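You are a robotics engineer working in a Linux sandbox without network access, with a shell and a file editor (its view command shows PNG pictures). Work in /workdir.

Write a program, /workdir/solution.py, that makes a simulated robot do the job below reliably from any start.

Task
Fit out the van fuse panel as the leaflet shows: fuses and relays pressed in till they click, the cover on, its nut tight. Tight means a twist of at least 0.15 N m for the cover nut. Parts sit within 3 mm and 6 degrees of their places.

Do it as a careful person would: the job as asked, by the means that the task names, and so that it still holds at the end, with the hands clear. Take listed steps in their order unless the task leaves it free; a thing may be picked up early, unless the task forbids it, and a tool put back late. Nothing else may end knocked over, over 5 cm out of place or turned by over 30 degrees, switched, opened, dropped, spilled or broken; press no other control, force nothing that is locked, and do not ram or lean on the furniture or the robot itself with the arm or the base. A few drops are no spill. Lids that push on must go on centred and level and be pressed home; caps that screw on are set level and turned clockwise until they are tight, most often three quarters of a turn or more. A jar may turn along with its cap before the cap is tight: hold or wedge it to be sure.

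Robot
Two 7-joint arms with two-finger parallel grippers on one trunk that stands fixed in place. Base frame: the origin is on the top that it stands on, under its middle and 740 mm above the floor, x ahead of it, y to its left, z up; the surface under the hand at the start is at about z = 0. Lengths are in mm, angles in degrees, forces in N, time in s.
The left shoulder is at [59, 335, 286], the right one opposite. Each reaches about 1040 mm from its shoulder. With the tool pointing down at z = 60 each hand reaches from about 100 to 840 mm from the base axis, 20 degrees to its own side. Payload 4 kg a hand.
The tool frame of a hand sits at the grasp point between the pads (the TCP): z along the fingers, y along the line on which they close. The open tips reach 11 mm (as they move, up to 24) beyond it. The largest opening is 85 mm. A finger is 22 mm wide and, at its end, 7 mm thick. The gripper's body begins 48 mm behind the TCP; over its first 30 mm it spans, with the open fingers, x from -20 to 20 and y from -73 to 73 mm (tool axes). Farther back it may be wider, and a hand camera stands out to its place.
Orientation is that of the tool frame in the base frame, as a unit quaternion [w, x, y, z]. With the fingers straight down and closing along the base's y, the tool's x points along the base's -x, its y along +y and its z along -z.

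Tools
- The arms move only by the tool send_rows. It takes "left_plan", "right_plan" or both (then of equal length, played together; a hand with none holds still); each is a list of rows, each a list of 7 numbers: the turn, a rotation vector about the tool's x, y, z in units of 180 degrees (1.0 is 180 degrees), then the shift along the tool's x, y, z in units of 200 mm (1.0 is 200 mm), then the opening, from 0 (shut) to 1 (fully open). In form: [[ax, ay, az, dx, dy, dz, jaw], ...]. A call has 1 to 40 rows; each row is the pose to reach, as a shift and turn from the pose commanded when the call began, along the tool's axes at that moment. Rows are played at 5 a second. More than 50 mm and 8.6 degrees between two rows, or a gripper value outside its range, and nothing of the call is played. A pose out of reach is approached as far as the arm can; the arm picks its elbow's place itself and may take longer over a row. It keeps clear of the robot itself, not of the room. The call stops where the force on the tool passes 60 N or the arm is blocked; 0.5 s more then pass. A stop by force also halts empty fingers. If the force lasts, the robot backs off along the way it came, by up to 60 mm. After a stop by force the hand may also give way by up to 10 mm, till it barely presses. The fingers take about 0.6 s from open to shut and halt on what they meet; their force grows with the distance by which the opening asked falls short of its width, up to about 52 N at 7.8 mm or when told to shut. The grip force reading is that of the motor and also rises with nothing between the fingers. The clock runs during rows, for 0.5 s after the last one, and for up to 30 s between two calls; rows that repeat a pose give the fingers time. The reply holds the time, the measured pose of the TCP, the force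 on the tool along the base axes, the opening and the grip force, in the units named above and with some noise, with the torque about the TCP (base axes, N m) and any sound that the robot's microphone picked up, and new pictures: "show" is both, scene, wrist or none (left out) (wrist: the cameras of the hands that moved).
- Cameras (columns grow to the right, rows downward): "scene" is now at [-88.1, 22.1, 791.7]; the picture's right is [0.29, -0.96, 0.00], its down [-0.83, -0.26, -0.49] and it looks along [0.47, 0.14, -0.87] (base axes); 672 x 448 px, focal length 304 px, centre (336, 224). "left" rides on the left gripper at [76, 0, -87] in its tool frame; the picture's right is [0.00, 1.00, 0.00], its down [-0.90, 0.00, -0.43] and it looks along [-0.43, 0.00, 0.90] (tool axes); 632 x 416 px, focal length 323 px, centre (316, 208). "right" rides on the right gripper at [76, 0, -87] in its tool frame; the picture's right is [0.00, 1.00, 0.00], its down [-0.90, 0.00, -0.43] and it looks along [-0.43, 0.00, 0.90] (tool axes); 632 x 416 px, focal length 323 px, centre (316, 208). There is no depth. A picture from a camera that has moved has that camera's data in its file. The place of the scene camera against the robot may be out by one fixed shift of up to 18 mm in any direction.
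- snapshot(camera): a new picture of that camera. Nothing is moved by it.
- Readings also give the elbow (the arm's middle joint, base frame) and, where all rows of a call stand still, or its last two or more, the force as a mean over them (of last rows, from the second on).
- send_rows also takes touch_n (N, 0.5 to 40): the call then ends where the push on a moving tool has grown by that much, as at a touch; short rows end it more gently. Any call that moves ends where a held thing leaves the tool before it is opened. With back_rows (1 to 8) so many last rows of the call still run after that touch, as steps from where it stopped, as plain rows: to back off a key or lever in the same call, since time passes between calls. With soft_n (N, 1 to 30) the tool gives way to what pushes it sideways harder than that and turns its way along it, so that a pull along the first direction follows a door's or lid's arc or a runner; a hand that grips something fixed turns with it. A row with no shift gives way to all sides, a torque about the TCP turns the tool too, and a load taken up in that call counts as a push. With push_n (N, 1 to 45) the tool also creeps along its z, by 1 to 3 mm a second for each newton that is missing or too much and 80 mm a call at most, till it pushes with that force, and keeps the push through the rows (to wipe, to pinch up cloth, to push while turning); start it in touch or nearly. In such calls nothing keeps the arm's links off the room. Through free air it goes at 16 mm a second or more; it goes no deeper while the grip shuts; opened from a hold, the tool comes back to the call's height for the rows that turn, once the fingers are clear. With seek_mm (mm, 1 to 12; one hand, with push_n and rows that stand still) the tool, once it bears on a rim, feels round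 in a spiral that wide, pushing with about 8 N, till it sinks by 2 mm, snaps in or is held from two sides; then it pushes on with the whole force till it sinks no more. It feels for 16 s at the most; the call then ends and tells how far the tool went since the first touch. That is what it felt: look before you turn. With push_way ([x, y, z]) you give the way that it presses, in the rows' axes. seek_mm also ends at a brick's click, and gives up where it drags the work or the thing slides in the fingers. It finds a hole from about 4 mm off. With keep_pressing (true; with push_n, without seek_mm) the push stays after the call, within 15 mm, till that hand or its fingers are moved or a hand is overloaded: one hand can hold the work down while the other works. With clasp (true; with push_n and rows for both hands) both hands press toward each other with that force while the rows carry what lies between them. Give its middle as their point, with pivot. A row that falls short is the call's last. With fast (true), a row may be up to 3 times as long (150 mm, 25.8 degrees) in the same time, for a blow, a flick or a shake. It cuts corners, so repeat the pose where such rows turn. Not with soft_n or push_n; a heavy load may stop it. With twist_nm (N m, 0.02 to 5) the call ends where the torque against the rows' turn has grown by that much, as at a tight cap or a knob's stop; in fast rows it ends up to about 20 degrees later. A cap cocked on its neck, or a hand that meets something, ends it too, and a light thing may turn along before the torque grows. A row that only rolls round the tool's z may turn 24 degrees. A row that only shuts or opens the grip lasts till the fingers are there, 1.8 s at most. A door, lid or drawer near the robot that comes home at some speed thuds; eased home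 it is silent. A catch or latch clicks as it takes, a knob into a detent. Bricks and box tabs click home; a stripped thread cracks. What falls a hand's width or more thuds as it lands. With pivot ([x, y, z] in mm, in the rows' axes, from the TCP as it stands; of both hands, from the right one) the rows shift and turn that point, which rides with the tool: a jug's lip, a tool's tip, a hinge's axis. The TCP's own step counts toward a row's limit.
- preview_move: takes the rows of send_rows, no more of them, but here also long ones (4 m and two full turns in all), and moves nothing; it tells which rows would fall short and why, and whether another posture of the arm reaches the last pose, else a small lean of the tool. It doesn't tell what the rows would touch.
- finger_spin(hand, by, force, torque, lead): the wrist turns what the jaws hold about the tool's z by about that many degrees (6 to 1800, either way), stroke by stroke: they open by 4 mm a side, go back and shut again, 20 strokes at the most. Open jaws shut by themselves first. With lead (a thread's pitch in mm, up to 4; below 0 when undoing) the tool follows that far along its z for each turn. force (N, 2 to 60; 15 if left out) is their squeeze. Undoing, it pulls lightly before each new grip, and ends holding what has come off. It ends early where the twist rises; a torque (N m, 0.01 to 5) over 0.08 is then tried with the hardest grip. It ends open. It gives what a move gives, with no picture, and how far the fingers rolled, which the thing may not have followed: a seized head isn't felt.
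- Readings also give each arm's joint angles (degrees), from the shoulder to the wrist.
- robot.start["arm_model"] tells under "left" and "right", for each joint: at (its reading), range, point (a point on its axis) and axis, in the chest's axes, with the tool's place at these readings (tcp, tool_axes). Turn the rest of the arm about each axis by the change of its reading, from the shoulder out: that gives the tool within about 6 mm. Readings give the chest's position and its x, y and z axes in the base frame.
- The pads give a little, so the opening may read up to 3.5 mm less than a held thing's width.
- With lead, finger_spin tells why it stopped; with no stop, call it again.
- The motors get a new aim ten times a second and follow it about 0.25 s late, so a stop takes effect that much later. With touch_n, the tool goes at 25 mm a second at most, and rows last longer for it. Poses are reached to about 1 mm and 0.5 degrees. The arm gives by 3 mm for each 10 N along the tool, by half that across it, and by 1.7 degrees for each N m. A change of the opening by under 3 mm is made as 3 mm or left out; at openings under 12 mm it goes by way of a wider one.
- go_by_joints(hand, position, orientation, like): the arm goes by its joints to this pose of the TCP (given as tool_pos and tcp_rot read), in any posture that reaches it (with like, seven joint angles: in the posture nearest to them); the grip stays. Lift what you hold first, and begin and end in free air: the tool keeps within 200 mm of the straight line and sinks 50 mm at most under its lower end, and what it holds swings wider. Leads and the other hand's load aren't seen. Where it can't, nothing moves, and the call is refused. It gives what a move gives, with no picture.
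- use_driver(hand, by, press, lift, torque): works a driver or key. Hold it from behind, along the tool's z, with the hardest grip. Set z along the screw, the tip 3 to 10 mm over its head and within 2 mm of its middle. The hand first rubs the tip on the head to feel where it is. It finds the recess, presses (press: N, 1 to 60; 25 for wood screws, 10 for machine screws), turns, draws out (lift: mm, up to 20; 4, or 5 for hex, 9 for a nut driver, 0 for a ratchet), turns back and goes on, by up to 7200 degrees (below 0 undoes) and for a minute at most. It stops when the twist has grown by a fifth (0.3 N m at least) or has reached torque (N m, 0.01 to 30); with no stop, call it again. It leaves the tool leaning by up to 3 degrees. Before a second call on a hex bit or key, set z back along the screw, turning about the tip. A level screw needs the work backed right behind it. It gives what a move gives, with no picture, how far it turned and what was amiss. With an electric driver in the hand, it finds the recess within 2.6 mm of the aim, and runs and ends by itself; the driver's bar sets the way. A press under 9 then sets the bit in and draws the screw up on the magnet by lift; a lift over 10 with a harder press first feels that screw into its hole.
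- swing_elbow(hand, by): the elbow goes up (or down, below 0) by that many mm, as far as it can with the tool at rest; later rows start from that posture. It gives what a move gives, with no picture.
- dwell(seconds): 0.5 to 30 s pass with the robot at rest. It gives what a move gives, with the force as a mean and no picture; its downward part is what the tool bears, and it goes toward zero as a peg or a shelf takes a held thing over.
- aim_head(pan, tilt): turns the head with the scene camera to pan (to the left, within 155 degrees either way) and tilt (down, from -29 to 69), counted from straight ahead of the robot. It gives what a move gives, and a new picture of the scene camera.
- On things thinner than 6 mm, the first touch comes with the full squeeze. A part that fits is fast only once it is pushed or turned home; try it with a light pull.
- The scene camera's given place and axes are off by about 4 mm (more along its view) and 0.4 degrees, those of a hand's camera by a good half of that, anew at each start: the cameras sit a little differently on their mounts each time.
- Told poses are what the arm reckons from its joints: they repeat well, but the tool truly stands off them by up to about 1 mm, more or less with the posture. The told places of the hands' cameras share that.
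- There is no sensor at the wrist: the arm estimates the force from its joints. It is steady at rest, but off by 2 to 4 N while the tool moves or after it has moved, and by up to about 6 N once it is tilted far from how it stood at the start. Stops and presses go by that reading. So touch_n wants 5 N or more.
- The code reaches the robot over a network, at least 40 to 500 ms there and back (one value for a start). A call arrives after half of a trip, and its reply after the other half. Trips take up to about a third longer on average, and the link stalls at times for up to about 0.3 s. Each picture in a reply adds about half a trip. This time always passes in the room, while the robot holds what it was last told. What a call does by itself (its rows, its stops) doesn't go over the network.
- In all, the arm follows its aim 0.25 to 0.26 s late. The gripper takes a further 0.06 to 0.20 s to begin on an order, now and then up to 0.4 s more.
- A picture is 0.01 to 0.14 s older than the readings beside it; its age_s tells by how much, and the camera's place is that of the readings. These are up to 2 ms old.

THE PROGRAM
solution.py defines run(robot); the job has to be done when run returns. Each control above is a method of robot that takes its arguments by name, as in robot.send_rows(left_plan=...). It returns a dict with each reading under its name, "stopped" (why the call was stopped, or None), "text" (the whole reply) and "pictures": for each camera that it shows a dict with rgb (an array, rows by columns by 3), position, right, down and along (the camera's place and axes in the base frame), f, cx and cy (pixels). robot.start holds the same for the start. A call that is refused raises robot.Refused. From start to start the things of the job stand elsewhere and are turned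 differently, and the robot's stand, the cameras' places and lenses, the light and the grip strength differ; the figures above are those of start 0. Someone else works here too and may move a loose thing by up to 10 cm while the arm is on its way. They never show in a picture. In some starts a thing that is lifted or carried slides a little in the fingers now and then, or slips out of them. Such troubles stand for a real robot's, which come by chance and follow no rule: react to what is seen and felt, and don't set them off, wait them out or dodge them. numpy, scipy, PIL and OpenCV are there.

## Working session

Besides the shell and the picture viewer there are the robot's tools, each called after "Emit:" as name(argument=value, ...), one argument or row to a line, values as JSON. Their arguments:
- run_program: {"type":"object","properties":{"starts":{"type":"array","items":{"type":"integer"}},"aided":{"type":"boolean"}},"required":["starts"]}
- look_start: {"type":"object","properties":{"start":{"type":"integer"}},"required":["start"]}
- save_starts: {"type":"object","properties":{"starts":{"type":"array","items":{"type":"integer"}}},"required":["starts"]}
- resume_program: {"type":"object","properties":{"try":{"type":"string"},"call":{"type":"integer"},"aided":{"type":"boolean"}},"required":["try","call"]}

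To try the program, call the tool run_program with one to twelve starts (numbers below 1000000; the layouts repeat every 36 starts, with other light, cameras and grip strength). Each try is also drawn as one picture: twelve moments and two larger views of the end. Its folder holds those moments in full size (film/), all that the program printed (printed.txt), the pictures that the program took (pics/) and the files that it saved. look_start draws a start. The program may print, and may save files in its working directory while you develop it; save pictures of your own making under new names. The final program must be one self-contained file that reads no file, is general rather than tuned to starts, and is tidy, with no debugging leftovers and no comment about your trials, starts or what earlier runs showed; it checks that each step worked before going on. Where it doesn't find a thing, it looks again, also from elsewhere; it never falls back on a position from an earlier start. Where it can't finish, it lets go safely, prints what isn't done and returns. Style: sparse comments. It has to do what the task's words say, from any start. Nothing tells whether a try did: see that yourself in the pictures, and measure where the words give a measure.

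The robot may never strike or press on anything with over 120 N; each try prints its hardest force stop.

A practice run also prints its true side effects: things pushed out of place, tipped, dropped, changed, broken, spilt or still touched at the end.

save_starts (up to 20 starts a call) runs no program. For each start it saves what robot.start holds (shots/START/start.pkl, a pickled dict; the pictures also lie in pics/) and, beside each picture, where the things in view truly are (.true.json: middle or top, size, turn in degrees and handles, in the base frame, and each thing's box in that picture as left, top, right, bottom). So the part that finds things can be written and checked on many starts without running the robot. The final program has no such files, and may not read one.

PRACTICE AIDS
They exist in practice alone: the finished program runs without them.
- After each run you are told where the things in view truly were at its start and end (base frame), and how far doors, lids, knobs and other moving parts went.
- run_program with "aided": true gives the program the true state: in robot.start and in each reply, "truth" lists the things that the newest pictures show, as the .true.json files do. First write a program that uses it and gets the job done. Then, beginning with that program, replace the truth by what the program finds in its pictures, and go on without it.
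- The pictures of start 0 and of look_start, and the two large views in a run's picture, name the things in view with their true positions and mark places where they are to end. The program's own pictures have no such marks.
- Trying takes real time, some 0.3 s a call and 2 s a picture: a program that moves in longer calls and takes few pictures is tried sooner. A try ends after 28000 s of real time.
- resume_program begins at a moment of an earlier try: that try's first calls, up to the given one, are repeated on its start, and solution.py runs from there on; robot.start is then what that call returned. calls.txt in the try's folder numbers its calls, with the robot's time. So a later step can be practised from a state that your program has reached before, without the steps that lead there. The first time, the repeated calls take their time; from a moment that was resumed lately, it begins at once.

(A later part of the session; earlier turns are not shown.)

```bash
cd /workdir/dev/src; cat 60_scene.py
```

```text
SMALL = {"relay": (RELAY, "grey"), "red fuse": (FUSE, "red"), "orange fuse": (FUSE, "orange"), "blue fuse": (FUSE, "blue"),
         "green fuse": (FUSE, "green"), "yellow fuse": (FUSE, "yellow"), "nut": (NUT, "yellow")}
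# Model, and the paint and height at which its middle shows.
LARGE = {"panel": (PANEL, "dark", BLOCK_TOP), "leaflet": (LEAFLET, "paper", 190), "fuse holder": (FUSE_HOLDER, "light", 16),
         "relay holder": (RELAY_HOLDER, "light", 16), "cover": (COVER, "clear", 36)}
CELL = 20
CELLS = grid(np.arange(-500, 1101, CELL), np.arange(-1100, 1101, CELL), [0.0])
CELL_ROWS = len(np.unique(CELLS[:, 0]))
QUARTER_TURNS = Rotation.create_group("O").as_matrix()


def on_flat(mm, degrees):
    return freedoms((X, Y), (Z,), mm, degrees)


def any_way(mm, degrees):
    return freedoms((X, Y, Z), (X, Y, Z), mm, degrees)


def find_table(views):
    """Points on the table top."""
    votes = sum(sample(view.paint("table", 1), view.project(CELLS)) * view.sees(CELLS) for view in views)
    patches, count = ndimage.label(ndimage.binary_opening(votes.reshape(CELL_ROWS, -1) > 0.5, np.ones((3, 3))))
    large = np.flatnonzero(np.bincount(patches.ravel())[1:] > 40) + 1
    return CELLS[np.isin(patches.ravel(), large), :2]


def find_large(views, name, cells):
    model, paint, height = LARGE[name]
    spots = cells + height * Z
    shown = sum(sample(view.paint(paint, 1), view.project(spots)) * view.sees(spots) for view in views) > 0.1
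    if not shown.any():
        return None
    seeds = cells[shown][::1 + shown.sum() // 160]
    if model is LEAFLET:
        coarse = cells[~(cells % (2 * CELL)).any(1)]
        seeds = coarse[norm(coarse[:, None] - seeds).min(1) < 150]
    turns = np.array(model.rests[0])
    p, R = np.repeat(seeds, len(turns), 0), np.tile(turns, (len(seeds), 1, 1))
    views = [view for view in views if view.sees(spots[shown]).any()]
    votes = sum(view.agreement(model.coat, None, p, R)[0] for view in views)
    fits = []
    for _ in range(4):
        best = votes.argmax()
        fits.append(climb(views, model.coat, None, Pose(p[best], R[best]), on_flat(25, 6)))
        votes[(norm(p - p[best]) < 60) & (R[:, :, 0] @ R[best, :, 0] > 0.7)] = -np.inf
    pose, votes, area = climb(views, model.coat, None, max(fits, key=lambda fit: fit[1])[0], on_flat(8, 2))
    shown = np.any([view.sees(pose(model.coat.points[model.coat.own])) for view in views], 0).mean()
    thing = Thing(name, model, pose, max(view.clarity(model, pose) for view in views), (shown > 0.5) * votes / max(area, 1))
    if model not in (PANEL, LEAFLET):
        trim(views, thing)
    return thing


def trim(views, thing):
    """Put a slab onto its edges in the close pictures, first its sides and then its ends, if they show well."""
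    outline, views = thing.model.outline, [view for view in views if view.clarity(thing.model, thing.pose) > 0.3]
    if views:
        pose = snap(views, outline, thing.pose, on_flat(2, 0.7))[0]
        shifts = np.outer(np.arange(-60, 60, 0.7), pose.R[:, 0])
        scores = np.mean([view.trace(outline, pose, shifts) for view in views], 0) - 0.002 * norm(shifts)
        pose, share = snap(views, outline, pose.shifted(shifts[scores.argmax()]), on_flat(1, 0.5))
        if share > 0.6:
            thing.pose, thing.sure = pose, True


def find_resting(view, name, uv):
    """The best pose for a small part that shows at uv and rests on the table, and its merit."""
    model, colour = SMALL[name]
    starts = []
    for turns, odds in zip(model.rests, (1, 0.8, 0.8, 0.8) if view.scale(view.on_plane(uv, 0)) > 0.6 else (1,)):
        heights = model.corners @ turns[0][2]
        z = -heights.min()
        spots = [view.on_plane(uv, z + rise) * (1, 1, 0) + z * Z for rise in (0, heights.max())]
        p, R = np.repeat(spots, len(turns), 0), np.tile(turns, (2, 1, 1))
        votes = view.agreement(model.coat, colour, p, R)[0]
        for _ in range(2 if odds == 1 else 1):
            best = votes.argmax()
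            starts.append((votes[best], odds, Pose(p[best], R[best])))
            votes[np.einsum("nij,ij->n", R, R[best]) > 2.3] = -np.inf
    least, fits = 0.7 * max(start[0] for start in starts), []
    for votes, odds, pose in starts:
        if votes >= least or odds == 1:
            pose, votes, area = climb([view], model.coat, colour, pose, on_flat(3, 9), 6)
            share = 0.6
            if view.scale(pose.p) > 0.7:
                pose, share = snap([view], model.outline, pose, on_flat(1.5, 4))
            thing = Thing(name, model, pose, view.clarity(model, pose), share * (votes > 0.3 * area))
            thing.sure = thing.sharp > 0.6 and share > 0.66
            fits.append((thing, votes * odds * (0.3 + share)))
    return max(fits, key=lambda fit: fit[1])


def find_lying(views, name, point):
    """The pose, however it is turned, in which a small part near the point explains the pictures best."""
    model, colour = SMALL[name]
    spots = grid(*[np.arange(-40, 41, 4)] * 2, np.arange(4, 70, 4)) + point * (1, 1, 0)
    shown = np.mean([sample(view.paint(colour, 4 * view.scale(point)), view.project(spots)) for view in views], 0)
    seeds = spots[np.argsort(0.006 * norm(spots - point) - shown)[:60]]
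    p, R = np.tile(seeds, (50, 1)), Rotation.random(3000, random_state=0).as_matrix()
    fits = []
    for _ in range(2):
        votes = sum(view.agreement(model.coat, colour, p, R)[0] for view in views)
        for _ in range(7):
            best = votes.argmax()
            pose, score, area = climb(views, model.coat, colour, Pose(p[best], R[best]), any_way(3, 9))
            pose, share = snap(views, model.outline, pose, any_way(1.5, 4))
            fits.append((score * (0.2 + share), pose, share * (score > 0.3 * area)))
            votes[np.einsum("nij,ij->n", R, R[best]) > 2.5] = -np.inf
        _, pose, share = max(fits, key=lambda fit: fit[0])
        p, R = np.tile(pose.p, (24, 1)), pose.R @ QUARTER_TURNS
    return Thing(name, model, pose, max(view.clarity(model, pose) for view in views), share)


def find_held(views, model, tool, grip):
    """The grip, slid and swung between the pads, that lays the outline best on the pictures' edges; and its score."""
    across, closing, along = tool.R.T
    shifts = grid(*[np.arange(-10, 10.1, 0.5)] * 2) @ (across, along)
    fits = []
    for angle in range(-40, 41, 2):
        pose = (tool * grip).nudged(np.r_[0, 0, 0, np.radians(angle) * closing])
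        scores = np.mean([view.trace(model.outline, pose, shifts) for view in views], 0)
        best = (scores - 0.008 * norm(shifts)).argmax()
        fits.append((scores[best] - 0.008 * norm(shifts[best]) - 0.004 * abs(angle), scores[best], pose.shifted(shifts[best])))
    _, score, pose = max(fits, key=lambda fit: fit[0])
    pose = snap(views, model.outline, pose, freedoms((across, along), (closing,), 0.5, 2), (2, 2))[0]
    return tool.inv * pose, score


def blobs(view, paint, height):
    """Where patches of a paint, of about a small part's size, show: in the picture and at that height."""
    _, _, stats, middles = cv2.connectedComponentsWithStats(np.uint8(view.paint(paint) > 0))
    points = view.on_plane(middles, height)
    areas = stats[:, 4] / view.scale(points) ** 2
    good = (areas > (200 if paint == "light" else 110)) & (areas < 2600) & (stats[:, 4] > 9)
    return list(zip(middles[good], points[good]))


class Scene(Driver):
    """Finds the things and keeps track of them.

    `seen` is how sharply each cell of the table has been seen. `guesses` are names and places where a part may lie
    oddly, `refuted` those where a close look showed none.
    """

    def __init__(self, robot):
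        super().__init__(robot)
        self.table = np.vstack([arm.foot[0].p[:2] + 70 * BALL[:, :2] for arm in self.arms])
        self.cells, self.seen, self.guesses, self.refuted = None, None, [], []

    def named(self, name):
        """The things of that name that are not yet fitted, the surest first."""
        return sorted((t for t in self.things if t.name == name and not t.fitted), key=lambda t: -t.sharp * t.fit)

    @property
    def panel(self):
        return self.named("panel")[0]

    def loose(self, thing):
        return not thing.fitted and all(arm.held is not thing for arm in self.arms)

    def screens(self, names, grow):
        """What hides the table: the things of these names, and all that are held or fitted."""
        return [thing.screen(grow) for thing in self.things if thing.name in names or not self.loose(thing)]

    def plausible(self, name, point):
        return self.inset(point) > 0 and all(n != name or norm((p - point)[:2]) > 25 for n, p in self.refuted)

    def inset(self, points):
        """How far inside the table's edge the points are."""
        inward = unit((np.roll(self.table, -1, 0) - self.table)[:, ::-1] * (-1, 1))
        return ((np.asarray(points)[..., None, :2] - self.table) * inward).sum(-1).min(-1)

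    def lay_out(self, views):
        """Find the table, and wall it round so that the arms keep out of what stands beyond it."""
        for view in views:
            view.mask()
        self.table = cv2.convexHull(np.vstack([self.table, find_table(views)]).astype(np.float32))[:, 0]
        self.cells = CELLS[self.inset(CELLS) > 0]
        self.seen = np.zeros(len(self.cells))
        middle, size, yaw = cv2.minAreaRect(self.table)
        self.walls = [(flat(*middle, yaw + 90 * k) * Pose((size[k % 2] / 2 + 270, 0, 0)), np.array([100, 1200, 420]), 0)
                      for k in range(4)]

    def chart(self, views, names, least=0.38):
        """Find these large things afresh."""
        for name in names:
            for view in views:
                view.mask(self.screens(list(LARGE)[:list(LARGE).index(name)], 6))
            found = find_large(views, name, self.cells)
            if found and found.fit > least:
                self.things = [thing for thing in self.things if thing.name != name] + [found]

    def calibrate(self, views):
        """Fit the panel and the cameras' mounts together to the panel's edges; tells whether that worked."""
        near, far = [view for view in views if view.arm], [view for view in views if not view.arm]
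        if not near:
            return False
        for view in views:
            view.mask()
        panel = climb(near, PANEL.coat, None, self.panel.pose, on_flat(10, 2))[0]
        panel = snap(near, PANEL.outline, panel, on_flat(4, 1), (8, 6, 4, 3))[0]
        self.head.shift += panel.p - climb(far, PANEL.coat, None, panel, freedoms((X, Y), (), 10, 0))[0].p
        lenses = [self.head] + [arm.lens for arm in self.arms]

        def place(x):
            steps = dict(zip(lenses, x[6:].reshape(3, 6)))
            return [(view.pose * Pose().nudged(steps[view.lens])).inv * panel.nudged(x[:6]) for view in views]

        spread = [3, 3, 0.3, 0.001, 0.001, 0.02, 6, 6, 10, 0.007, 0.007, 0.007] + [3, 3, 5, 0.006, 0.006, 0.006] * 2
        x, share = align([(PANEL.outline, view) for view in views], place, spread, (10, 8, 6, 4, 3, 2, 2))
        if share < 0.3:
            return False
        self.panel.pose = panel.nudged(x[:6])
        for lens, step in zip(lenses, x[6:].reshape(3, 6)):
            lens.fix = lens.fix * Pose().nudged(step)
        return True

    def notice(self, view):
        """Bring what is known up to date with a picture."""
        for thing in self.things:
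            thing.sure = False
        self.notice_large(view)
        loose = [thing for thing in self.things if thing.name in SMALL and self.loose(thing)]
        self.things = [thing for thing in self.things if thing not in loose]
        view.mask(self.screens(LARGE, 3))
        shown = view.sees(self.cells + 5 * Z)
        known = [thing for thing in loose if not self.gone(view, thing)]
        found = self.spot(view, self.screens(LARGE, 3) + [thing.screen(3) for thing in known if thing.studied])
        kept = []
        for thing in sorted(found + known, key=lambda thing: -min(thing.sharp, 0.7) - thing.studied):
            if all(norm(thing.pose.p - k.pose.p) > 14 + 16 * (thing.name == k.name and (k in found) != (thing in found))
                   for k in kept):
                kept.append(thing)
        self.guess(view, kept)
        shown |= view.sees(self.cells + 20 * Z) & (self.room().gap(self.cells + 6 * Z) < 0)
        self.seen = np.maximum(self.seen, view.scale(self.cells) * shown)
        self.things += kept

    def notice_large(self, view):
        self.chart([view], [name for name in list(LARGE)[1:4] if not self.named(name)], 0.55)
        view.mask(self.screens(("panel", "leaflet"), 3))
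        for holder in self.named("fuse holder") + self.named("relay holder"):
            trim([view], holder)
        if all(self.loose(thing) for thing in self.things if thing.name == "cover"):
            view.mask(self.screens(list(LARGE)[:4], 3))
            for cover in self.named("cover"):
                top = cover.pose(COVER.coat.points[COVER.coat.own & (COVER.coat.normals[:, 2] > 0)])
                if view.scale(cover.pose.p) > 0.6 and (sample(view.paint("bare"), view.project(top)) > 0).mean() > 0.6:
                    self.things.remove(cover)
            self.chart([view], ["cover"], 0.65)

    @staticmethod
    def gone(view, thing):
        votes, area = view.agreement(thing.model.coat, SMALL[thing.name][1], thing.pose.p[None], thing.pose.R[None])
        return view.clarity(thing.model, thing.pose) >= min(0.9 * thing.sharp, 0.7) and votes < 0.1 * area

    def spot(self, view, screens):
        """The small parts that a picture shows on the table."""
        found = []
        view.mask(screens)
        for paint in ("light", "red", "orange", "blue", "green", "yellow"):
            names = [name for name, (_, colour) in SMALL.items() if colour == paint.replace("light", "grey")]
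            for _ in range(2):
                things = [max((find_resting(view, name, uv) for name in names), key=lambda fit: fit[1])[0]
                          for uv, point in blobs(view, paint, 10) if self.inset(point) > 0]
                things = [t for t in things if t.fit and t.sharp > 0.08 and (t.sure or self.plausible(t.name, t.pose.p))]
                if not things:
                    break
                found += things
                view.mask(screens + [thing.screen(1.5) for thing in found])
        return found

    def guess(self, view, known):
        """Note the patches of colour that nothing known accounts for."""
        screens = self.screens(("leaflet",), 4) + [thing.screen(4) for thing in known]
        screens += [(holder.pose, [SPARE_FUSE], 8) for holder in self.named("fuse holder")]
        view.mask(screens + [(self.panel.pose, [LABEL], 4)] + self.screens(list(LARGE)[2:], 4))
        self.guesses += [("relay", point) for _, point in blobs(view, "light", 25)]
        view.mask(screens)
        self.guesses += [(name, point) for name, (model, colour) in SMALL.items()
                         for _, point in blobs(view, "yellow" if model is RELAY else colour, 20)]

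    def panel_in(self, view):
        """The panel's pose as this picture shows it."""
        view.mask([thing.screen(2) for thing in self.things if thing.name != "panel"])
        pose, share = snap([view], PANEL.outline, self.panel.pose, on_flat(1, 0.2))
        return pose if share > 0.3 else self.panel.pose
```

```bash
cd /workdir/dev/src; cat 70_reach.py
```

```text
Stroke = collections.namedtuple("Stroke", "cost arm start end q_start q_end index")


def hand_gap(room, pose, opening, back):
    """Clearance of the fingers and the palm while they go from the pose by the vector `back`."""
    points = pose(hand_skin(round(opening)))
    return min(room.gap(points + np.linspace(0, 1, 5)[:, None, None] * back, 10).min(), points[:, 2].min() + 1.5)


class Mover(Scene):
    """Chooses postures, keeps the arms out of each other's way and takes the cameras where they are needed."""

    def __init__(self, robot):
        super().__init__(robot)
        self.attempt, self.misses = (None, np.zeros(7)), []

    def strokes(self, arm, pairs, opening, load=None, without=None):
        """The ways in which the arm can make these straight moves, the cheapest first."""
        Q, index = arm.chain.postures([start for start, _ in pairs]) if pairs else ((), ())
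        if not len(Q):
            return []
        room = self.room(without)
        gap = posture_gap(arm, Q, room, None, opening, load)
        Q, index, gap = Q[gap > 4], index[gap > 4], gap[gap > 4]
        if not len(Q):
            return []
        p, R = np.array([end.p for _, end in pairs])[index], np.array([end.R for _, end in pairs])[index]
        ends, good = arm.chain.settle(Q, p, R, 4)
        gap = np.minimum(gap + 10, posture_gap(arm, ends, room, None, opening, fingers=False))
        slack = np.minimum(arm.chain.slack(Q), arm.chain.slack(ends))
        good &= (gap > 5) & (np.abs(ends - Q).max(1) < 40)
        swing = np.abs(Q - arm.q) * (1, 1, 1, 1, 0.7, 0.7, 0.5)
        cost = 0.15 * swing.max(1) + 0.05 * swing.sum(1) + 3 * np.maximum(0, 15 - slack) + 1.5 * np.maximum(0, 30 - gap)
        cost += 30 * (Q[:, 1] < 0)  # with the shoulder turned over, the way to other postures is long
        for missed, q in self.misses:
            cost += 50 * (missed is arm) * np.exp(-(norm(Q - q) / 40) ** 2)
        return [Stroke(cost[k], arm, *pairs[index[k]], Q[k], ends[k], index[k]) for k in np.argsort(cost) if good[k]]

    def goto(self, stroke, sight=()):
        """Take the arm to the stroke's start, the other arm first out of the way if need be."""
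        arm, other = stroke.arm, self.other(stroke.arm)
        needed = np.vstack([*arm.balls([stroke.q_start, stroke.q_end], load=arm.load()), *sight])
        crowded = ball_gap(needed, other.balls(other.q, load=other.load())[0]) < 25
        path = not crowded and self.route(arm, stroke.q_start)
        if not path:
            self.park(other, np.vstack([needed, *arm.balls(np.linspace(arm.q, stroke.q_start, 6))]))
        self.travel(stroke, path)

    def travel(self, stroke, path=None):
        self.attempt = stroke.arm, stroke.q_start
        path = path or self.route(stroke.arm, stroke.q_start) or self.route(stroke.arm, stroke.q_start, 9)
        if not path:
            raise Failed(f"no way for the {stroke.arm.name} arm")
        self.follow(stroke.arm, path, stroke.start)

    def park(self, arm, avoid):
        """Take an arm to a high place on its own side, well away from these balls."""
        side = np.sign(arm.chain.points[0, 1])
        poses = [Pose((x, side * y, z), turn(Z, yaw) @ DOWN)
                 for x, y, z, yaw in grid((100, 300, 450), (300, 450, 650), (260, 400), range(0, 360, 90))]
        Q, _ = arm.chain.postures(poses, (-50, -25, 0, 25, 50))
        gap = posture_gap(arm, Q, self.room(), None, load=arm.load())
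        apart = ball_gap(arm.balls(Q)[:, 3:], avoid)
        cost = 0.1 * np.abs(Q - arm.q).sum(1) + 5 * np.maximum(0, 50 - gap) + 3 * np.maximum(0, 90 - apart)
        for k in np.argsort(cost)[:12:3]:
            path = gap[k] > 20 and self.route(arm, Q[k])
            if path:
                return self.follow(arm, path)
        raise Failed(f"the {arm.name} arm can't get out of the way")

    def look_at(self, point, distance, wanted, unlike=(), arms=None):
        """A hand's picture of the point, with as many as may be of the wanted points in it, unlike some earlier ones."""
        holder, poses, costs, sights = self.holder, [], [], []
        room = self.room(extra=holder.blocks() if holder else ())
        leans = [np.eye(3)] + [turn(Y, a) for a in (-40, -18, 18, 36)] + [turn(X, a) for a in (-30, 30)]
        for yaw, lean in itertools.product(range(0, 360, 30), leans):
            R = turn(Z, yaw) @ DOWN @ lean @ MOUNT.R
            way = R @ unit((0, -0.18, 1))
            camera = Pose(point - distance * way, R)
            sight = point - np.arange(40, distance - 30, 15)[:, None] * way
            alike = max([way @ unit(point - view.pose.p) for view in unlike], default=0)
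            if alike < 0.92 and all(R[:, 0] @ view.pose.R[:, 0] < 0.3 for view in unlike) and room.gap(sight).min() > 8:
                local = camera.inv(wanted)
                slopes = local[:, :2] / np.maximum(local[:, 2:], 1)
                shown = (np.abs(slopes[:, 0]) < 0.9) & (np.abs(slopes[:, 1] + 0.2) < 0.4) & (norm(local) < 1.5 * distance)
                poses.append(camera * MOUNT.inv)
                costs.append(90 * abs(alike) if holder else 60 * (1 + way[2]) - 60 * shown.mean())
                sights.append(np.column_stack([sight, np.full(len(sight), 10)]))
        options = [stroke for arm in arms or self.arms if arm is not holder
                   for stroke in self.strokes(arm, [(pose, pose) for pose in poses], arm.width)]
        for stroke in sorted(options, key=lambda s: s.cost + costs[s.index]):
            balls = stroke.arm.balls(stroke.q_start)[0]
            if ball_gap(balls[:ARM_END], sights[stroke.index]) < 0:
                continue
            if not holder:
                self.goto(stroke, [sights[stroke.index]])
            elif ball_gap(balls, holder.balls(holder.q, load=holder.load())[0]) > 22:
                self.travel(stroke)
            else:
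                continue
            return self.look(stroke.arm)
        raise Failed("no hand can look there")

    def look_over(self, point, distances, wanted, arms=None):
        """Pictures of the point from several sides, as far as they can be had."""
        views = []
        for distance in distances:
            try:
                views.append(self.look_at(point, distance, wanted, views, arms))
            except Failed:
                self.misses.append(self.attempt)
        return views

    def survey(self):
        """Find the table and the large things, calibrate the cameras on the panel, and note the parts in view."""
        pictures = self.robot.start["pictures"]
        views = [self.view(pictures["scene"])] + [self.view(pictures[arm.name], arm) for arm in self.arms]
        for arm in self.arms:
            self.move(arm, arm.aim.shifted(120 * Z))
        views += [self.look(arm) for arm in (None, *self.arms)]
        for pans in ((), (0,), (-45, 45)):
            views += [self.look_round(pan) for pan in pans]
            self.lay_out(views)
            self.chart(views, LARGE)
            if not self.named("panel") or not (self.named("leaflet") or len(pans) > 1):
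                continue
            for arm in self.arms:
                views += self.look_over(self.panel.pose(BLOCK_TOP * Z), (270, 220, 220), self.panel.pose(PANEL.corners), [arm])
            if self.calibrate(views):
                self.chart(views, list(LARGE)[1:])
                for view in views[3:]:
                    self.notice(view)
                return
        raise Stuck("the panel isn't found")

    def scan(self):
        """Take the arms aside and look over the whole table with the head."""
        for arm in self.arms:
            with contextlib.suppress(Failed):
                self.park(arm, np.array([(250, 0, 200, 250)]))
        views = [self.look_round(pan) for pan in (-60, 60, 0)]
        self.lay_out(views)
        self.refuted = []
        for view in views:
            self.notice(view)

    def study(self, name, point):
        """Measure what lies at the point from several sides, or learn that it isn't a thing of that name."""
        cover = name == "cover"
        views = self.look_over(point, (300, 300) if cover else (190, 190, 190), [point])
        self.things = [thing for thing in self.things
                       if thing not in self.named(name) or norm((thing.pose.p - point)[:2]) > 25]
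        if views and cover:
            self.chart(views, [name], 0.5)
        elif views:
            for view in views:
                view.mask(self.screens((), 1))
            thing = find_lying(views, name, point)
            if thing.fit > 0.55:
                thing.studied = True
                self.things = [thing] + [t for t in self.things if t.name not in SMALL or not self.loose(t)
                                         or norm(t.pose.p - thing.pose.p) > (25 if t.name == name else 10)]
        self.refuted.append((name, point))

    def find(self, name, near):
        """Make sure that a thing of that name is known; the hands look for it, beginning near the given point."""
        for count in range(1, 70):
            guesses = [point for guessed, point in self.guesses if guessed == name and self.plausible(name, point)]
            if self.named(name):
                return
            if guesses:
                self.study(name, min(guesses, key=lambda point: norm(point - near)))
                continue
            if count % 25 == 0 or self.seen.min() > 0.65:
                self.scan()
                continue
            want = np.maximum(0.65 - self.seen, 0) + 6 * np.maximum(0.25 - self.seen, 0)
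            want *= (self.room().gap(self.cells + 70 * Z) > 0) / (1 + (norm(self.cells - near) / 350) ** 2)
            best = (want ** 0.5 * (np.exp(-(cdist(self.cells, self.cells) / 90) ** 2) @ want)).argmax()
            around = norm(self.cells - self.cells[best])
            for view in self.look_over(self.cells[best], [320], self.cells[(around < 300) & (want >= 0.2 * want[best])]):
                self.notice(view)
            self.seen[around < 45] = 1
        raise Stuck(f"the {name} isn't found")

    def gauge(self, view, doubt):
        """Check that the thing lies in the hand as reckoned. If not, measure how it lies, with both hands' cameras."""
        arm, thing, views = view.arm, view.arm.held, [view]
        view.mask(fingers=False)
        nearby = grid(*[np.linspace(-0.8, 0.8, 5)] * 2) @ view.tool.R.T[::2]
        if not doubt and view.trace(thing.model.outline, view.tool * arm.grip, nearby).max() > 0.6:
            return
        with contextlib.suppress(Failed):
            views.append(self.look_at(thing.pose.p, 220, [thing.pose.p], views))
            self.park(self.other(arm), np.vstack([arm.balls(arm.q)[0], (*thing.pose.p, 80)]))
        self.keep(arm)
        grip, score = find_held(views, thing.model, view.tool, arm.grip)
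        if score < 0.4:
            raise Failed(f"the {thing.name} isn't seen in the hand")
        arm.grip, thing.pose = grip, arm.pose * grip

    def keep(self, arm):
        if not arm.holds():
            raise Failed(f"the {arm.held.name} has slipped")
```

```bash
cd /workdir/dev/src; cat 80_job.py
```

```text
# The leaflet's steps: what goes where along the panel.
STEPS = [("yellow fuse", -72), ("green fuse", -48), ("yellow fuse", -24), ("orange fuse", 24), ("red fuse", 48),
         ("blue fuse", 72), ("relay", -112), ("relay", 112), ("cover", 0), ("nut", 0)]
# Height when seated, how far above that it stops if it misses its hole, and the play that frees it from the fingers.
Fit = collections.namedtuple("Fit", "height rim play")
FITS = {FUSE: Fit(POCKET_FLOOR + 10.65, 12.7, 4.3), RELAY: Fit(POCKET_FLOOR + 12.5, 11, 6),
        COVER: Fit(LEDGE, 18, 14), NUT: Fit(STUD_TOP - 3, 10, 9)}
NUT_WIDTH, NUT_TWIST, NUT_LEAD = 24.4, 0.3, 1.0


def seats(model, x):
    """The places of a part in the panel's frame that count as the same."""
    return [flat(x, 0, yaw, FITS[model].height) * Pose(R=turn(X, flip))
            for yaw in range(0, 360, 30 if model is NUT else 180) for flip in ((0, 180) if model is NUT else (0,))]


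def grasps(thing):
    """Tool poses that take a resting thing, each with a cost and the width between the pads."""
    model, pose = thing.model, thing.pose
    heights = pose(model.corners)[:, 2]
    axes = {COVER: [Y], NUT: [turn(Z, yaw) @ X for yaw in range(0, 180, 30)] + [Z]}.get(model, [X, Y, Z])
    shifts = {COVER: (20, 40), NUT: (6,)}.get(model, (5, 10, 14))
    for axis in axes:
        closing, extent = pose.R @ axis, model.corners @ axis
        if abs(closing[2]) > 0.6:
            continue
        middle = pose(model.body.middle + axis * (extent.max() + extent.min()) / 2)
        level = unit(np.cross(closing, Z))
        down = np.cross(closing, level)
        lows = sorted({max(heights.min() + 1, heights.max() - depth) for depth in (18, 10)})
        length = np.ptp(pose(model.body.corners()) @ level)
        for tilt, shift, low in itertools.product(range(-45, 46, 15), (0, *shifts, *np.negative(shifts)), lows):
            a = np.radians(tilt)
            way = np.cos(a) * down + np.sin(a) * level
            tip = middle + (shift + 11 * np.sign(a) * (np.cos(a) - np.cos(2 * a))) * level
            tip += down * (low + 11 * abs(np.sin(a)) + 7 * abs(closing[2]) - middle[2]) / down[2]
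            cost = 0.7 * abs(tilt) + 45 * abs(shift) / shifts[-1] + 4 * (low - lows[0]) + 60 * abs(closing[2])
            if abs(shift) < length / 2 + 4:
                for side in (closing, -closing):
                    yield cost, frame(tip, way, side).back(tip_reach(np.ptp(extent))), np.ptp(extent)


def head_grips(model, tilt):
    """Grips from the head's side, by which a fuse or relay can be set in."""
    overlap = 9 if model is FUSE else 11
    for side, a in itertools.product((X, -X, Y, -Y), np.radians(sorted({tilt, -tilt}))):
        level = np.cross(side, Z)
        tip = (model.body.half[2] - overlap + 5 * abs(np.sin(a))) * Z + 8 * np.sin(a) * level
        yield frame(tip, np.sin(a) * level - np.cos(a) * Z, side).back(tip_reach(2 * abs(model.body.half @ side))).inv


def hands_apart(model, given, taken):
    """Whether a second hand can take this grip while the first holds the thing by that."""
    first, second = Room(hand_blocks(Pose(), span(model, given))), given * taken.inv
    skin = second(hand_skin(round(span(model, taken) + 12)))
    balls = placed(WRIST_BALLS, second)
    return first.gap(np.vstack([skin, skin - 25 * second.R[:, 2]]), 10).min() > 1.5 \
        and (first.gap(balls[:, :3]) - balls[:, 3]).min() > 8


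class Fitter(Mover):
    """Does the job. `slot` is the place along the panel that is being fitted, `hint` where its part was last known."""

    def __init__(self, robot):
        super().__init__(robot)
        self.slot, self.hint = None, None

    def seatings(self, arm, thing, grip):
        """The strokes that put the thing, held by this grip, into its seat; each has the seat for its index."""
        model, room = thing.model, self.room(thing)
        opening, lift = span(model, grip) + FITS[model].play, (100 if model is COVER else 80) * Z
        ends = [(seat, self.panel.pose * seat * grip.inv) for seat in seats(model, self.slot)]
        ends = [(seat, end, hand_gap(room, end, opening, lift)) for seat, end in ends if end.R[2, 2] < -0.8]
        ends = [(seat, end, 10 * max(0, 2 - gap)) for seat, end, gap in ends if gap > -1]
        found = self.strokes(arm, [(end.shifted(lift), end) for _, end, _ in ends], opening, placed(model.balls, grip), thing)
        return sorted((s._replace(cost=s.cost + ends[s.index][2], index=ends[s.index][0]) for s in found), key=lambda s: s.cost)

    def taker_grips(self, taker, thing):
        """The most upright grips by which this hand could set the thing in, each with its cost."""
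        for tilt in (0, 15, 30) if thing.model in (FUSE, RELAY) else ():
            grips = [(strokes[0].cost + tilt, grip) for grip in head_grips(thing.model, tilt)
                     if (strokes := self.seatings(taker, thing, grip))]
            if grips:
                return grips
        return []

    def plan_pick(self, thing):
        """The best stroke for picking the thing up, with the opening for its index."""
        room, best = self.room(thing), None
        ready = {arm: self.taker_grips(self.other(arm), thing) for arm in self.arms}
        candidates = list(grasps(thing))
        for least, most in ((0, 25), (25, 50), (50, 999)):
            if best and best.cost < least + 130:
                break
            clear = []
            for cost, end, width in candidates:
                for play in (14, 6) if least <= cost < most else ():
                    gap = hand_gap(room, end, min(width + play, FULL_OPEN), -80 * end.R[:, 2])
                    if gap > 1.5:
                        clear.append((cost + 4 * (14 - play) + 4 * max(0, 2.4 - gap), end, width + play))
                        break
            for arm in self.arms:
                found = self.strokes(arm, [(end.back(80), end) for _, end, _ in clear], max(arm.width, 44), None, thing)
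                cheapest = {stroke.index: stroke for stroke in reversed(found)}.values()
                for stroke in sorted(cheapest, key=lambda s: s.cost + clear[s.index][0]):
                    cost, grip = stroke.cost + clear[stroke.index][0], stroke.end.inv * thing.pose
                    if best and cost >= best.cost:
                        break
                    if not self.seatings(arm, thing, grip):
                        cost += min([20 + 0.4 * extra for extra, taken in ready[arm] if hands_apart(thing.model, grip, taken)],
                                    default=280)
                    if not best or cost < best.cost:
                        best = stroke._replace(cost=cost, index=clear[stroke.index][2])
        return best

    def pick(self, name):
        hover = None
        for _ in range(10):
            self.find(name, self.hint)
            plans = [(self.plan_pick(thing), thing) for thing in self.named(name)[:2]]
            plan, thing = min(plans, key=lambda p: p[0].cost + 300 * max(0, 0.4 - p[1].sharp * p[1].fit) if p[0] else 1e9)
            self.hint = thing.pose.p
            there = plan and hover and hover.arm is plan.arm and np.abs(plan.q_start - plan.arm.q).max() < 45 \
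                and np.less(hover.start.apart(plan.start), (35, 32)).all()
            if there and (thing.sure or thing.studied):
                return self.grasp(plan, thing)
            if plan and not there:
                self.goto(plan)
                self.notice(self.look(plan.arm))
                hover = plan
            elif thing.studied:
                break
            else:
                self.study(name, thing.pose.p)
                hover = None
        raise Failed(f"there is no way to take the {name}")

    def grasp(self, plan, thing):
        arm, grip = plan.arm, plan.end.inv * thing.pose
        width, thing.studied = span(thing.model, grip), False
        self.move(arm, plan.start, plan.end.back(45), jaw=plan.index, step=12, hold=0)
        self.move(arm, plan.end, step=5, touch_n=10)
        if arm.pose.apart(plan.end)[0] < 3:
            self.move(arm, jaw=width - 3 if thing.model is COVER else 0, hold=3)
            arm.held, arm.grip = thing, arm.pose.inv * thing.pose
            arm.grip.p[1] = grip.p[1]
            if arm.holds():
                self.move(arm, arm.aim.shifted(10 * Z), plan.start, step=10)
                return
            arm.held = None
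            self.move(arm, jaw=plan.index, hold=3)
        self.move(arm, plan.start, step=12)
        raise Failed(f"the {thing.name} wasn't where the fingers went")

    def plan_meeting(self, giver, grips):
        """The giver's stroke to where the other hand can take the thing by one of these grips."""
        taker, thing = self.other(giver), giver.held
        side = np.sign(giver.chain.points[0, 1])
        upright = frame((0, 0, 0), Z, np.cross(Z, giver.grip.R[2] + 0.01 * X)).R.T
        for z in (150, 260, 380):
            turns = [turn(Z, yaw - 90 * side) @ turn(Y, lean) @ upright for yaw, lean in grid((-60, -30, 0, 30, 60), (30, 55, 85))]
            places = [Pose((x, y, z), R) for x, y in grid((240, 340, 440), (-110, 0, 110)) for R in turns]
            gives = self.strokes(giver, [(end.back(60), end) for end in (place * giver.grip.inv for place in places)],
                                 giver.width + 14, giver.load())
            gives = list({stroke.index: stroke for stroke in reversed(gives)}.values())[::-1][:45]
            best = None
            for extra, grip in grips:
                ends = [places[give.index] * grip.inv for give in gives]
                for take in self.strokes(taker, [(end.back(60), end) for end in ends], span(thing.model, grip) + 12):
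                    cost = extra + take.cost + gives[take.index].cost
                    if (not best or cost < best[0]) and self.arms_apart(gives[take.index], take):
                        best = cost, gives[take.index]
            if best:
                return best[1]
        raise Failed("the hands can't meet")

    @staticmethod
    def arms_apart(one, other):
        a, b = (s.arm.balls([s.q_start, s.q_end]).transpose(1, 0, 2) for s in (one, other))
        return min(ball_gap(p[:ARM_END].reshape(-1, 4), q.reshape(-1, 4)) for p, q in ((a, b), (b, a))) > 25

    def hand_over(self, giver, grips, doubt):
        taker, thing = self.other(giver), giver.held
        give = self.plan_meeting(giver, grips)
        self.goto(give._replace(start=give.end, q_start=give.q_end))
        self.keep(giver)
        self.gauge(self.look(giver), doubt)
        grips = [(extra, grip) for extra, grip in grips if hands_apart(thing.model, giver.grip, grip)]
        opening = max([span(thing.model, grip) + 12 for _, grip in grips], default=0)
        takes = self.strokes(taker, [(end.back(60), end) for end in (thing.pose * grip.inv for _, grip in grips)], opening)
        takes.sort(key=lambda take: take.cost + grips[take.index][0])
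        take = next((take for take in takes if self.arms_apart(give, take)), None)
        if not take:
            raise Failed(f"the {thing.name} lies awry in the hand")
        grip = grips[take.index][1]
        width = span(thing.model, grip)
        self.travel(take)
        self.move(taker, take.end.back(25), jaw=width + 12, step=10, hold=3)
        self.move(taker, take.end, step=5, touch_n=10)
        if taker.pose.apart(take.end)[0] < 3 and giver.holds():
            self.move(taker, jaw=0, hold=3)
            if abs(taker.width - width) < 3:
                giver.held, taker.held, taker.grip = None, thing, grip
                self.move(giver, jaw=giver.width + 14, hold=3)
                self.move(giver, give.start, step=12)
                return
            self.move(taker, jaw=width + 12, hold=3)
        self.move(taker, take.start, step=12)
        raise Failed(f"the {taker.name} hand didn't get the {thing.name}")

    def insert(self, stroke, troubles):
        arm, thing = stroke.arm, stroke.arm.held
        fit, plug = FITS[thing.model], thing.model in (FUSE, RELAY)
        self.goto(stroke)
        self.keep(arm)
        view = self.look(arm)
        seat = self.panel_in(view) * stroke.index
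        if thing.model is not COVER:
            self.gauge(view, troubles > 0)
        home, opening = seat * arm.grip.inv, arm.width + fit.play
        if hand_gap(self.room(), home, opening, 60 * Z) < -1.5 or home.apart(stroke.end)[1] > 20:
            raise Failed(f"the {thing.name} lies awry in the hand")

        def height():
            return arm.pose.p[2] - home.p[2]

        self.move(arm, home.shifted(stroke.start.p - stroke.end.p), home.shifted((fit.rim + 9) * Z), step=12)
        self.keep(arm)
        self.snapped = False
        self.move(arm, home, step=2, touch_n=7)
        if height() > fit.rim - 3.5:
            self.push(arm, 15 if plug else 7, hold=7)
        if height() > fit.rim - 3.5:
            self.push(arm, 15 if plug else 7, hold=4, seek_mm=4 + 1.5 * troubles)
        if height() < fit.rim - 3.5 and plug and not self.snapped:
            self.push(arm, 33, hold=8)
        elif 2.5 < height() < fit.rim - 3.5 and not plug:
            rocked = [arm.aim.nudged(np.r_[0, 0, 0, 0, 0, np.radians(a)]) for a in (0, 0.7, 1.4, 0.7, 0, -0.7, -1.4, -0.7, 0)]
            self.push(arm, 8, *rocked, hold=3)
        if not self.snapped and height() > (fit.rim - 3.5 if plug else 2.5):
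            self.move(arm, arm.pose.shifted(25 * Z), stroke.start, step=8)
            raise Failed(f"the {thing.name} didn't go home")
        self.move(arm, arm.pose.shifted(-1.2 * Z * plug), step=5)
        self.move(arm, jaw=opening, hold=3)
        arm.held, thing.pose = None, seat
        self.move(arm, arm.aim.shifted(25 * Z), step=10)
        thing.fitted = not plug or self.snapped or self.press(arm, thing)
        self.move(arm, stroke.start, step=12)
        if not thing.fitted:
            raise Failed(f"the {thing.name} doesn't click")

    def feel(self, arm, point):
        """Come down on the point with the shut fingers until they touch; gives the tool's height for the point itself."""
        R = arm.aim.R
        end = Pose(point - R @ (-11 * np.clip(5 * R[2, 0], -1, 1), 0, tip_reach(0)), R)
        self.move(arm, end.shifted(16 * Z), jaw=0, step=10, hold=4)
        self.move(arm, end.shifted(-3 * Z), step=2, touch_n=8)
        return end.p[2]

    def press(self, arm, thing):
        """Press a fuse or relay home by its head; tells whether it is."""
        for more in (0, 0, 9):
            home = self.feel(arm, thing.pose(thing.model.body.half * Z))
            if arm.pose.p[2] < home - 2:
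                return False
            self.push(arm, 45, hold=9)
            if more and not self.snapped:
                self.move(arm, arm.aim.shifted(-GIVE * more * Z), step=1, hold=3)
            height = arm.pose.p[2] - home
            self.move(arm, arm.pose.shifted(15 * Z), step=8)
            if self.snapped:
                return True
        return abs(height) < 1

    def put_down(self, arm):
        """Lay the held thing on a free spot, if possible one that both hands reach."""
        thing, grip, room = arm.held, arm.grip, self.room()
        model, opening = thing.model, min(arm.width + 14, FULL_OPEN)
        flips = [np.eye(3), turn(Z, 180)] + [turn(X, 180)] * (model is NUT)
        R = min((model.rests[0][0] @ flip @ grip.R.T for flip in flips), key=lambda R: R[2, 2])
        R = turn(np.cross(R[:, 2], -Z) + 1e-9, max(0, np.degrees(np.arccos(np.clip(-R[2, 2], -1, 1))) - 45)) @ R
        lowest = (np.vstack([grip(model.corners), hand_skin(round(arm.width))]) @ R[2]).min()
        reach = cdist(self.cells, [a.foot[0].p * (1, 1, 0) for a in self.arms])
        costs = (np.maximum(340 - reach, 0) + np.maximum(reach - 600, 0)).sum(1) + 0.1 * norm(self.cells - thing.pose.p)
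        costs += 4 * np.maximum(85 - room.gap(self.cells + 8 * Z), 0) + 4 * np.maximum(90 - self.inset(self.cells), 0)
        costs += 100 * np.maximum(0.6 - self.seen, 0) + 300 * (norm(self.cells - self.hint) < 60)
        for _ in range(25):
            spot = self.cells[costs.argmin()]
            costs[norm(self.cells - spot) < 50] = np.inf
            ends = []
            for yaw in range(0, 360, 30 if model is not COVER else 15):
                turned = turn(Z, yaw) @ R
                end = Pose(spot - (turned @ grip.p) * (1, 1, 0) + (1.5 - lowest) * Z, turned)
                balls = placed(model.balls, end * grip)
                if (room.gap(balls[:, :3]) - balls[:, 3]).min() > 4 and self.inset(balls).min() > 45 \
                        and hand_gap(room, end, opening + 10, -80 * turned[:, 2]) > 2.5:
                    ends.append(end)
            found = self.strokes(arm, [(end.back(80), end) for end in ends], opening, arm.load())
            if found:
                break
        else:
            raise Failed(f"there is no room to put the {thing.name} down")
        stroke = found[0]
        self.goto(stroke)
        self.notice(self.look(arm))
        balls = placed(model.balls, stroke.end * grip)
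        if (self.room().gap(balls[:, :3]) - balls[:, 3]).min() < 0 or hand_gap(self.room(), stroke.end, opening, 0 * Z) < 1:
            raise Failed("the spot isn't free")
        self.move(arm, stroke.end.back(25), step=12, hold=0)
        self.move(arm, stroke.end, step=3, touch_n=8)
        self.move(arm, jaw=opening, hold=3)
        arm.held, thing.sharp, self.hint = None, 0.3, thing.pose.p
        self.move(arm, stroke.start, step=12)

    def lose(self, arm):
        """Forget a thing that has left the hand; it has to be looked for."""
        self.hint = arm.held.pose.p * (1, 1, 0)
        self.things.remove(arm.held)
        arm.held, self.seen[:], self.refuted = None, 0, []
        self.move(arm, jaw=60, hold=3)
        self.notice(self.look(arm))
        self.notice(self.look())

    def fit(self, name, slot):
        self.slot, self.hint, self.misses, troubles = slot, self.panel.pose.p, [], 0
        for _ in range(40):
            arm = self.holder
            try:
                if arm and not arm.holds():
                    self.call("dwell", seconds=1.5)
                if arm is None:
                    self.pick(name)
                elif arm.width < arm.jaw + 1.5:
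                    self.lose(arm)
                elif troubles > (0 if name == "cover" else 2) or not arm.holds():
                    self.put_down(arm)
                elif strokes := self.seatings(arm, arm.held, arm.grip):
                    return self.insert(strokes[0], troubles)
                elif grips := [(extra, grip) for extra, grip in self.taker_grips(self.other(arm), arm.held)
                               if hands_apart(arm.held.model, arm.grip, grip)]:
                    self.hand_over(arm, grips, troubles > 0)
                else:
                    self.put_down(arm)
                troubles = 0
            except Failed as trouble:
                print(f"{trouble}; trying again")
                troubles += 1
                self.misses.append(self.attempt)
        raise Stuck(f"the {name} couldn't be fitted")

    def plan_turning(self, nut):
        """The best stroke down to the nut, with the angle by which the hand can roll from there for its index."""
        ends = [Pose(nut.pose.p + (tip_reach(NUT_WIDTH) - 3) * Z, turn(Z, yaw) @ DOWN) for yaw in range(0, 360, 30)]
        room, options = self.room(nut), []
        for arm in self.arms:
            found = self.strokes(arm, [(end.back(70), end) for end in ends], 40, None, nut)
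            Q, R, good, sweeps = np.array([s.q_end for s in found]), np.array([s.end.R for s in found]), True, 0
            for angle in range(15, 166, 15) if found else ():
                Q, reached = arm.chain.settle(Q, ends[0].p, R @ turn(Z, angle), 3)
                good &= reached & (arm.chain.slack(Q) > 8) & (posture_gap(arm, Q, room, None, 40, fingers=False) > 8)
                sweeps += 15 * good
            options += [s._replace(cost=s.cost - sweeps[k], index=int(sweeps[k]) - 15) for k, s in enumerate(found)]
        options = [stroke for stroke in options if stroke.index >= 30]
        if not options:
            raise Failed("no hand can turn the nut")
        return min(options, key=lambda s: s.cost)

    def tighten(self, nut):
        stroke = self.plan_turning(nut)
        arm, sweep = stroke.arm, stroke.index
        self.goto(stroke, [(*stroke.end((0, 0, -120)), 125)])
        stud = self.panel_in(self.look(arm))(STUD_TOP * Z)
        end = Pose((*stud[:2], stroke.end.p[2]), stroke.end.R)
        self.move(arm, end.back(25), jaw=38, step=12, hold=2)
        self.move(arm, end, step=4, touch_n=10)
        try:
            for turned in range(0, 3600, sweep):
                self.move(arm, end.back(-min(NUT_LEAD * turned / 360, 5)), jaw=38)
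                stop = self.call("finger_spin", hand=arm.name, by=sweep, force=20, torque=NUT_TWIST, lead=NUT_LEAD)["stopped"]
                arm.aim = arm.pose
                if stop or arm.width < NUT_WIDTH:
                    break
            if arm.width < NUT_WIDTH - 3:
                self.things.remove(nut)
                self.seen[:], self.refuted = 0, []
                raise Failed("the nut has come off")
            self.move(arm, jaw=40, hold=3)
            self.move(arm, arm.aim.shifted(25 * Z), step=12)
            if "twist" not in (stop or "") or self.feel(arm, stud) + 2 < arm.pose.p[2]:
                raise Failed("the nut isn't tight on the cover")
        finally:
            self.move(arm, arm.pose.shifted(60 * Z), step=12)

    def secure(self):
        for _ in range(4):
            if not any(thing.name == "nut" and thing.fitted for thing in self.things):
                self.fit("nut", 0)
            try:
                return self.tighten(next(thing for thing in self.things if thing.name == "nut" and thing.fitted))
            except Failed as trouble:
                print(f"{trouble}; trying again")
                self.misses.append(self.attempt)
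        raise Stuck("the nut couldn't be tightened")

    def retire(self):
        """Let go of whatever is held and take the hands clear."""
        for arm in self.arms:
            for _ in range(4):
                try:
                    if arm.held:
                        self.put_down(arm)
                    self.park(arm, np.array([(*self.panel.pose.p, 200)]))
                    break
                except Failed as trouble:
                    print(trouble)
                    self.misses.append(self.attempt)


def run(robot):
    fitter = Fitter(robot)
    left = [f"{name} at {slot} mm" if slot else name for name, slot in STEPS] + ["tightening the nut"]
    try:
        fitter.survey()
        for step in STEPS:
            fitter.fit(*step)
            left.pop(0)
        fitter.secure()
        left.pop(0)
    except (Failed, Stuck) as trouble:
        print(trouble)
    if fitter.named("panel"):
        fitter.retire()
    print("Not done: " + ", ".join(left) if left else "The panel is fitted out.")
```

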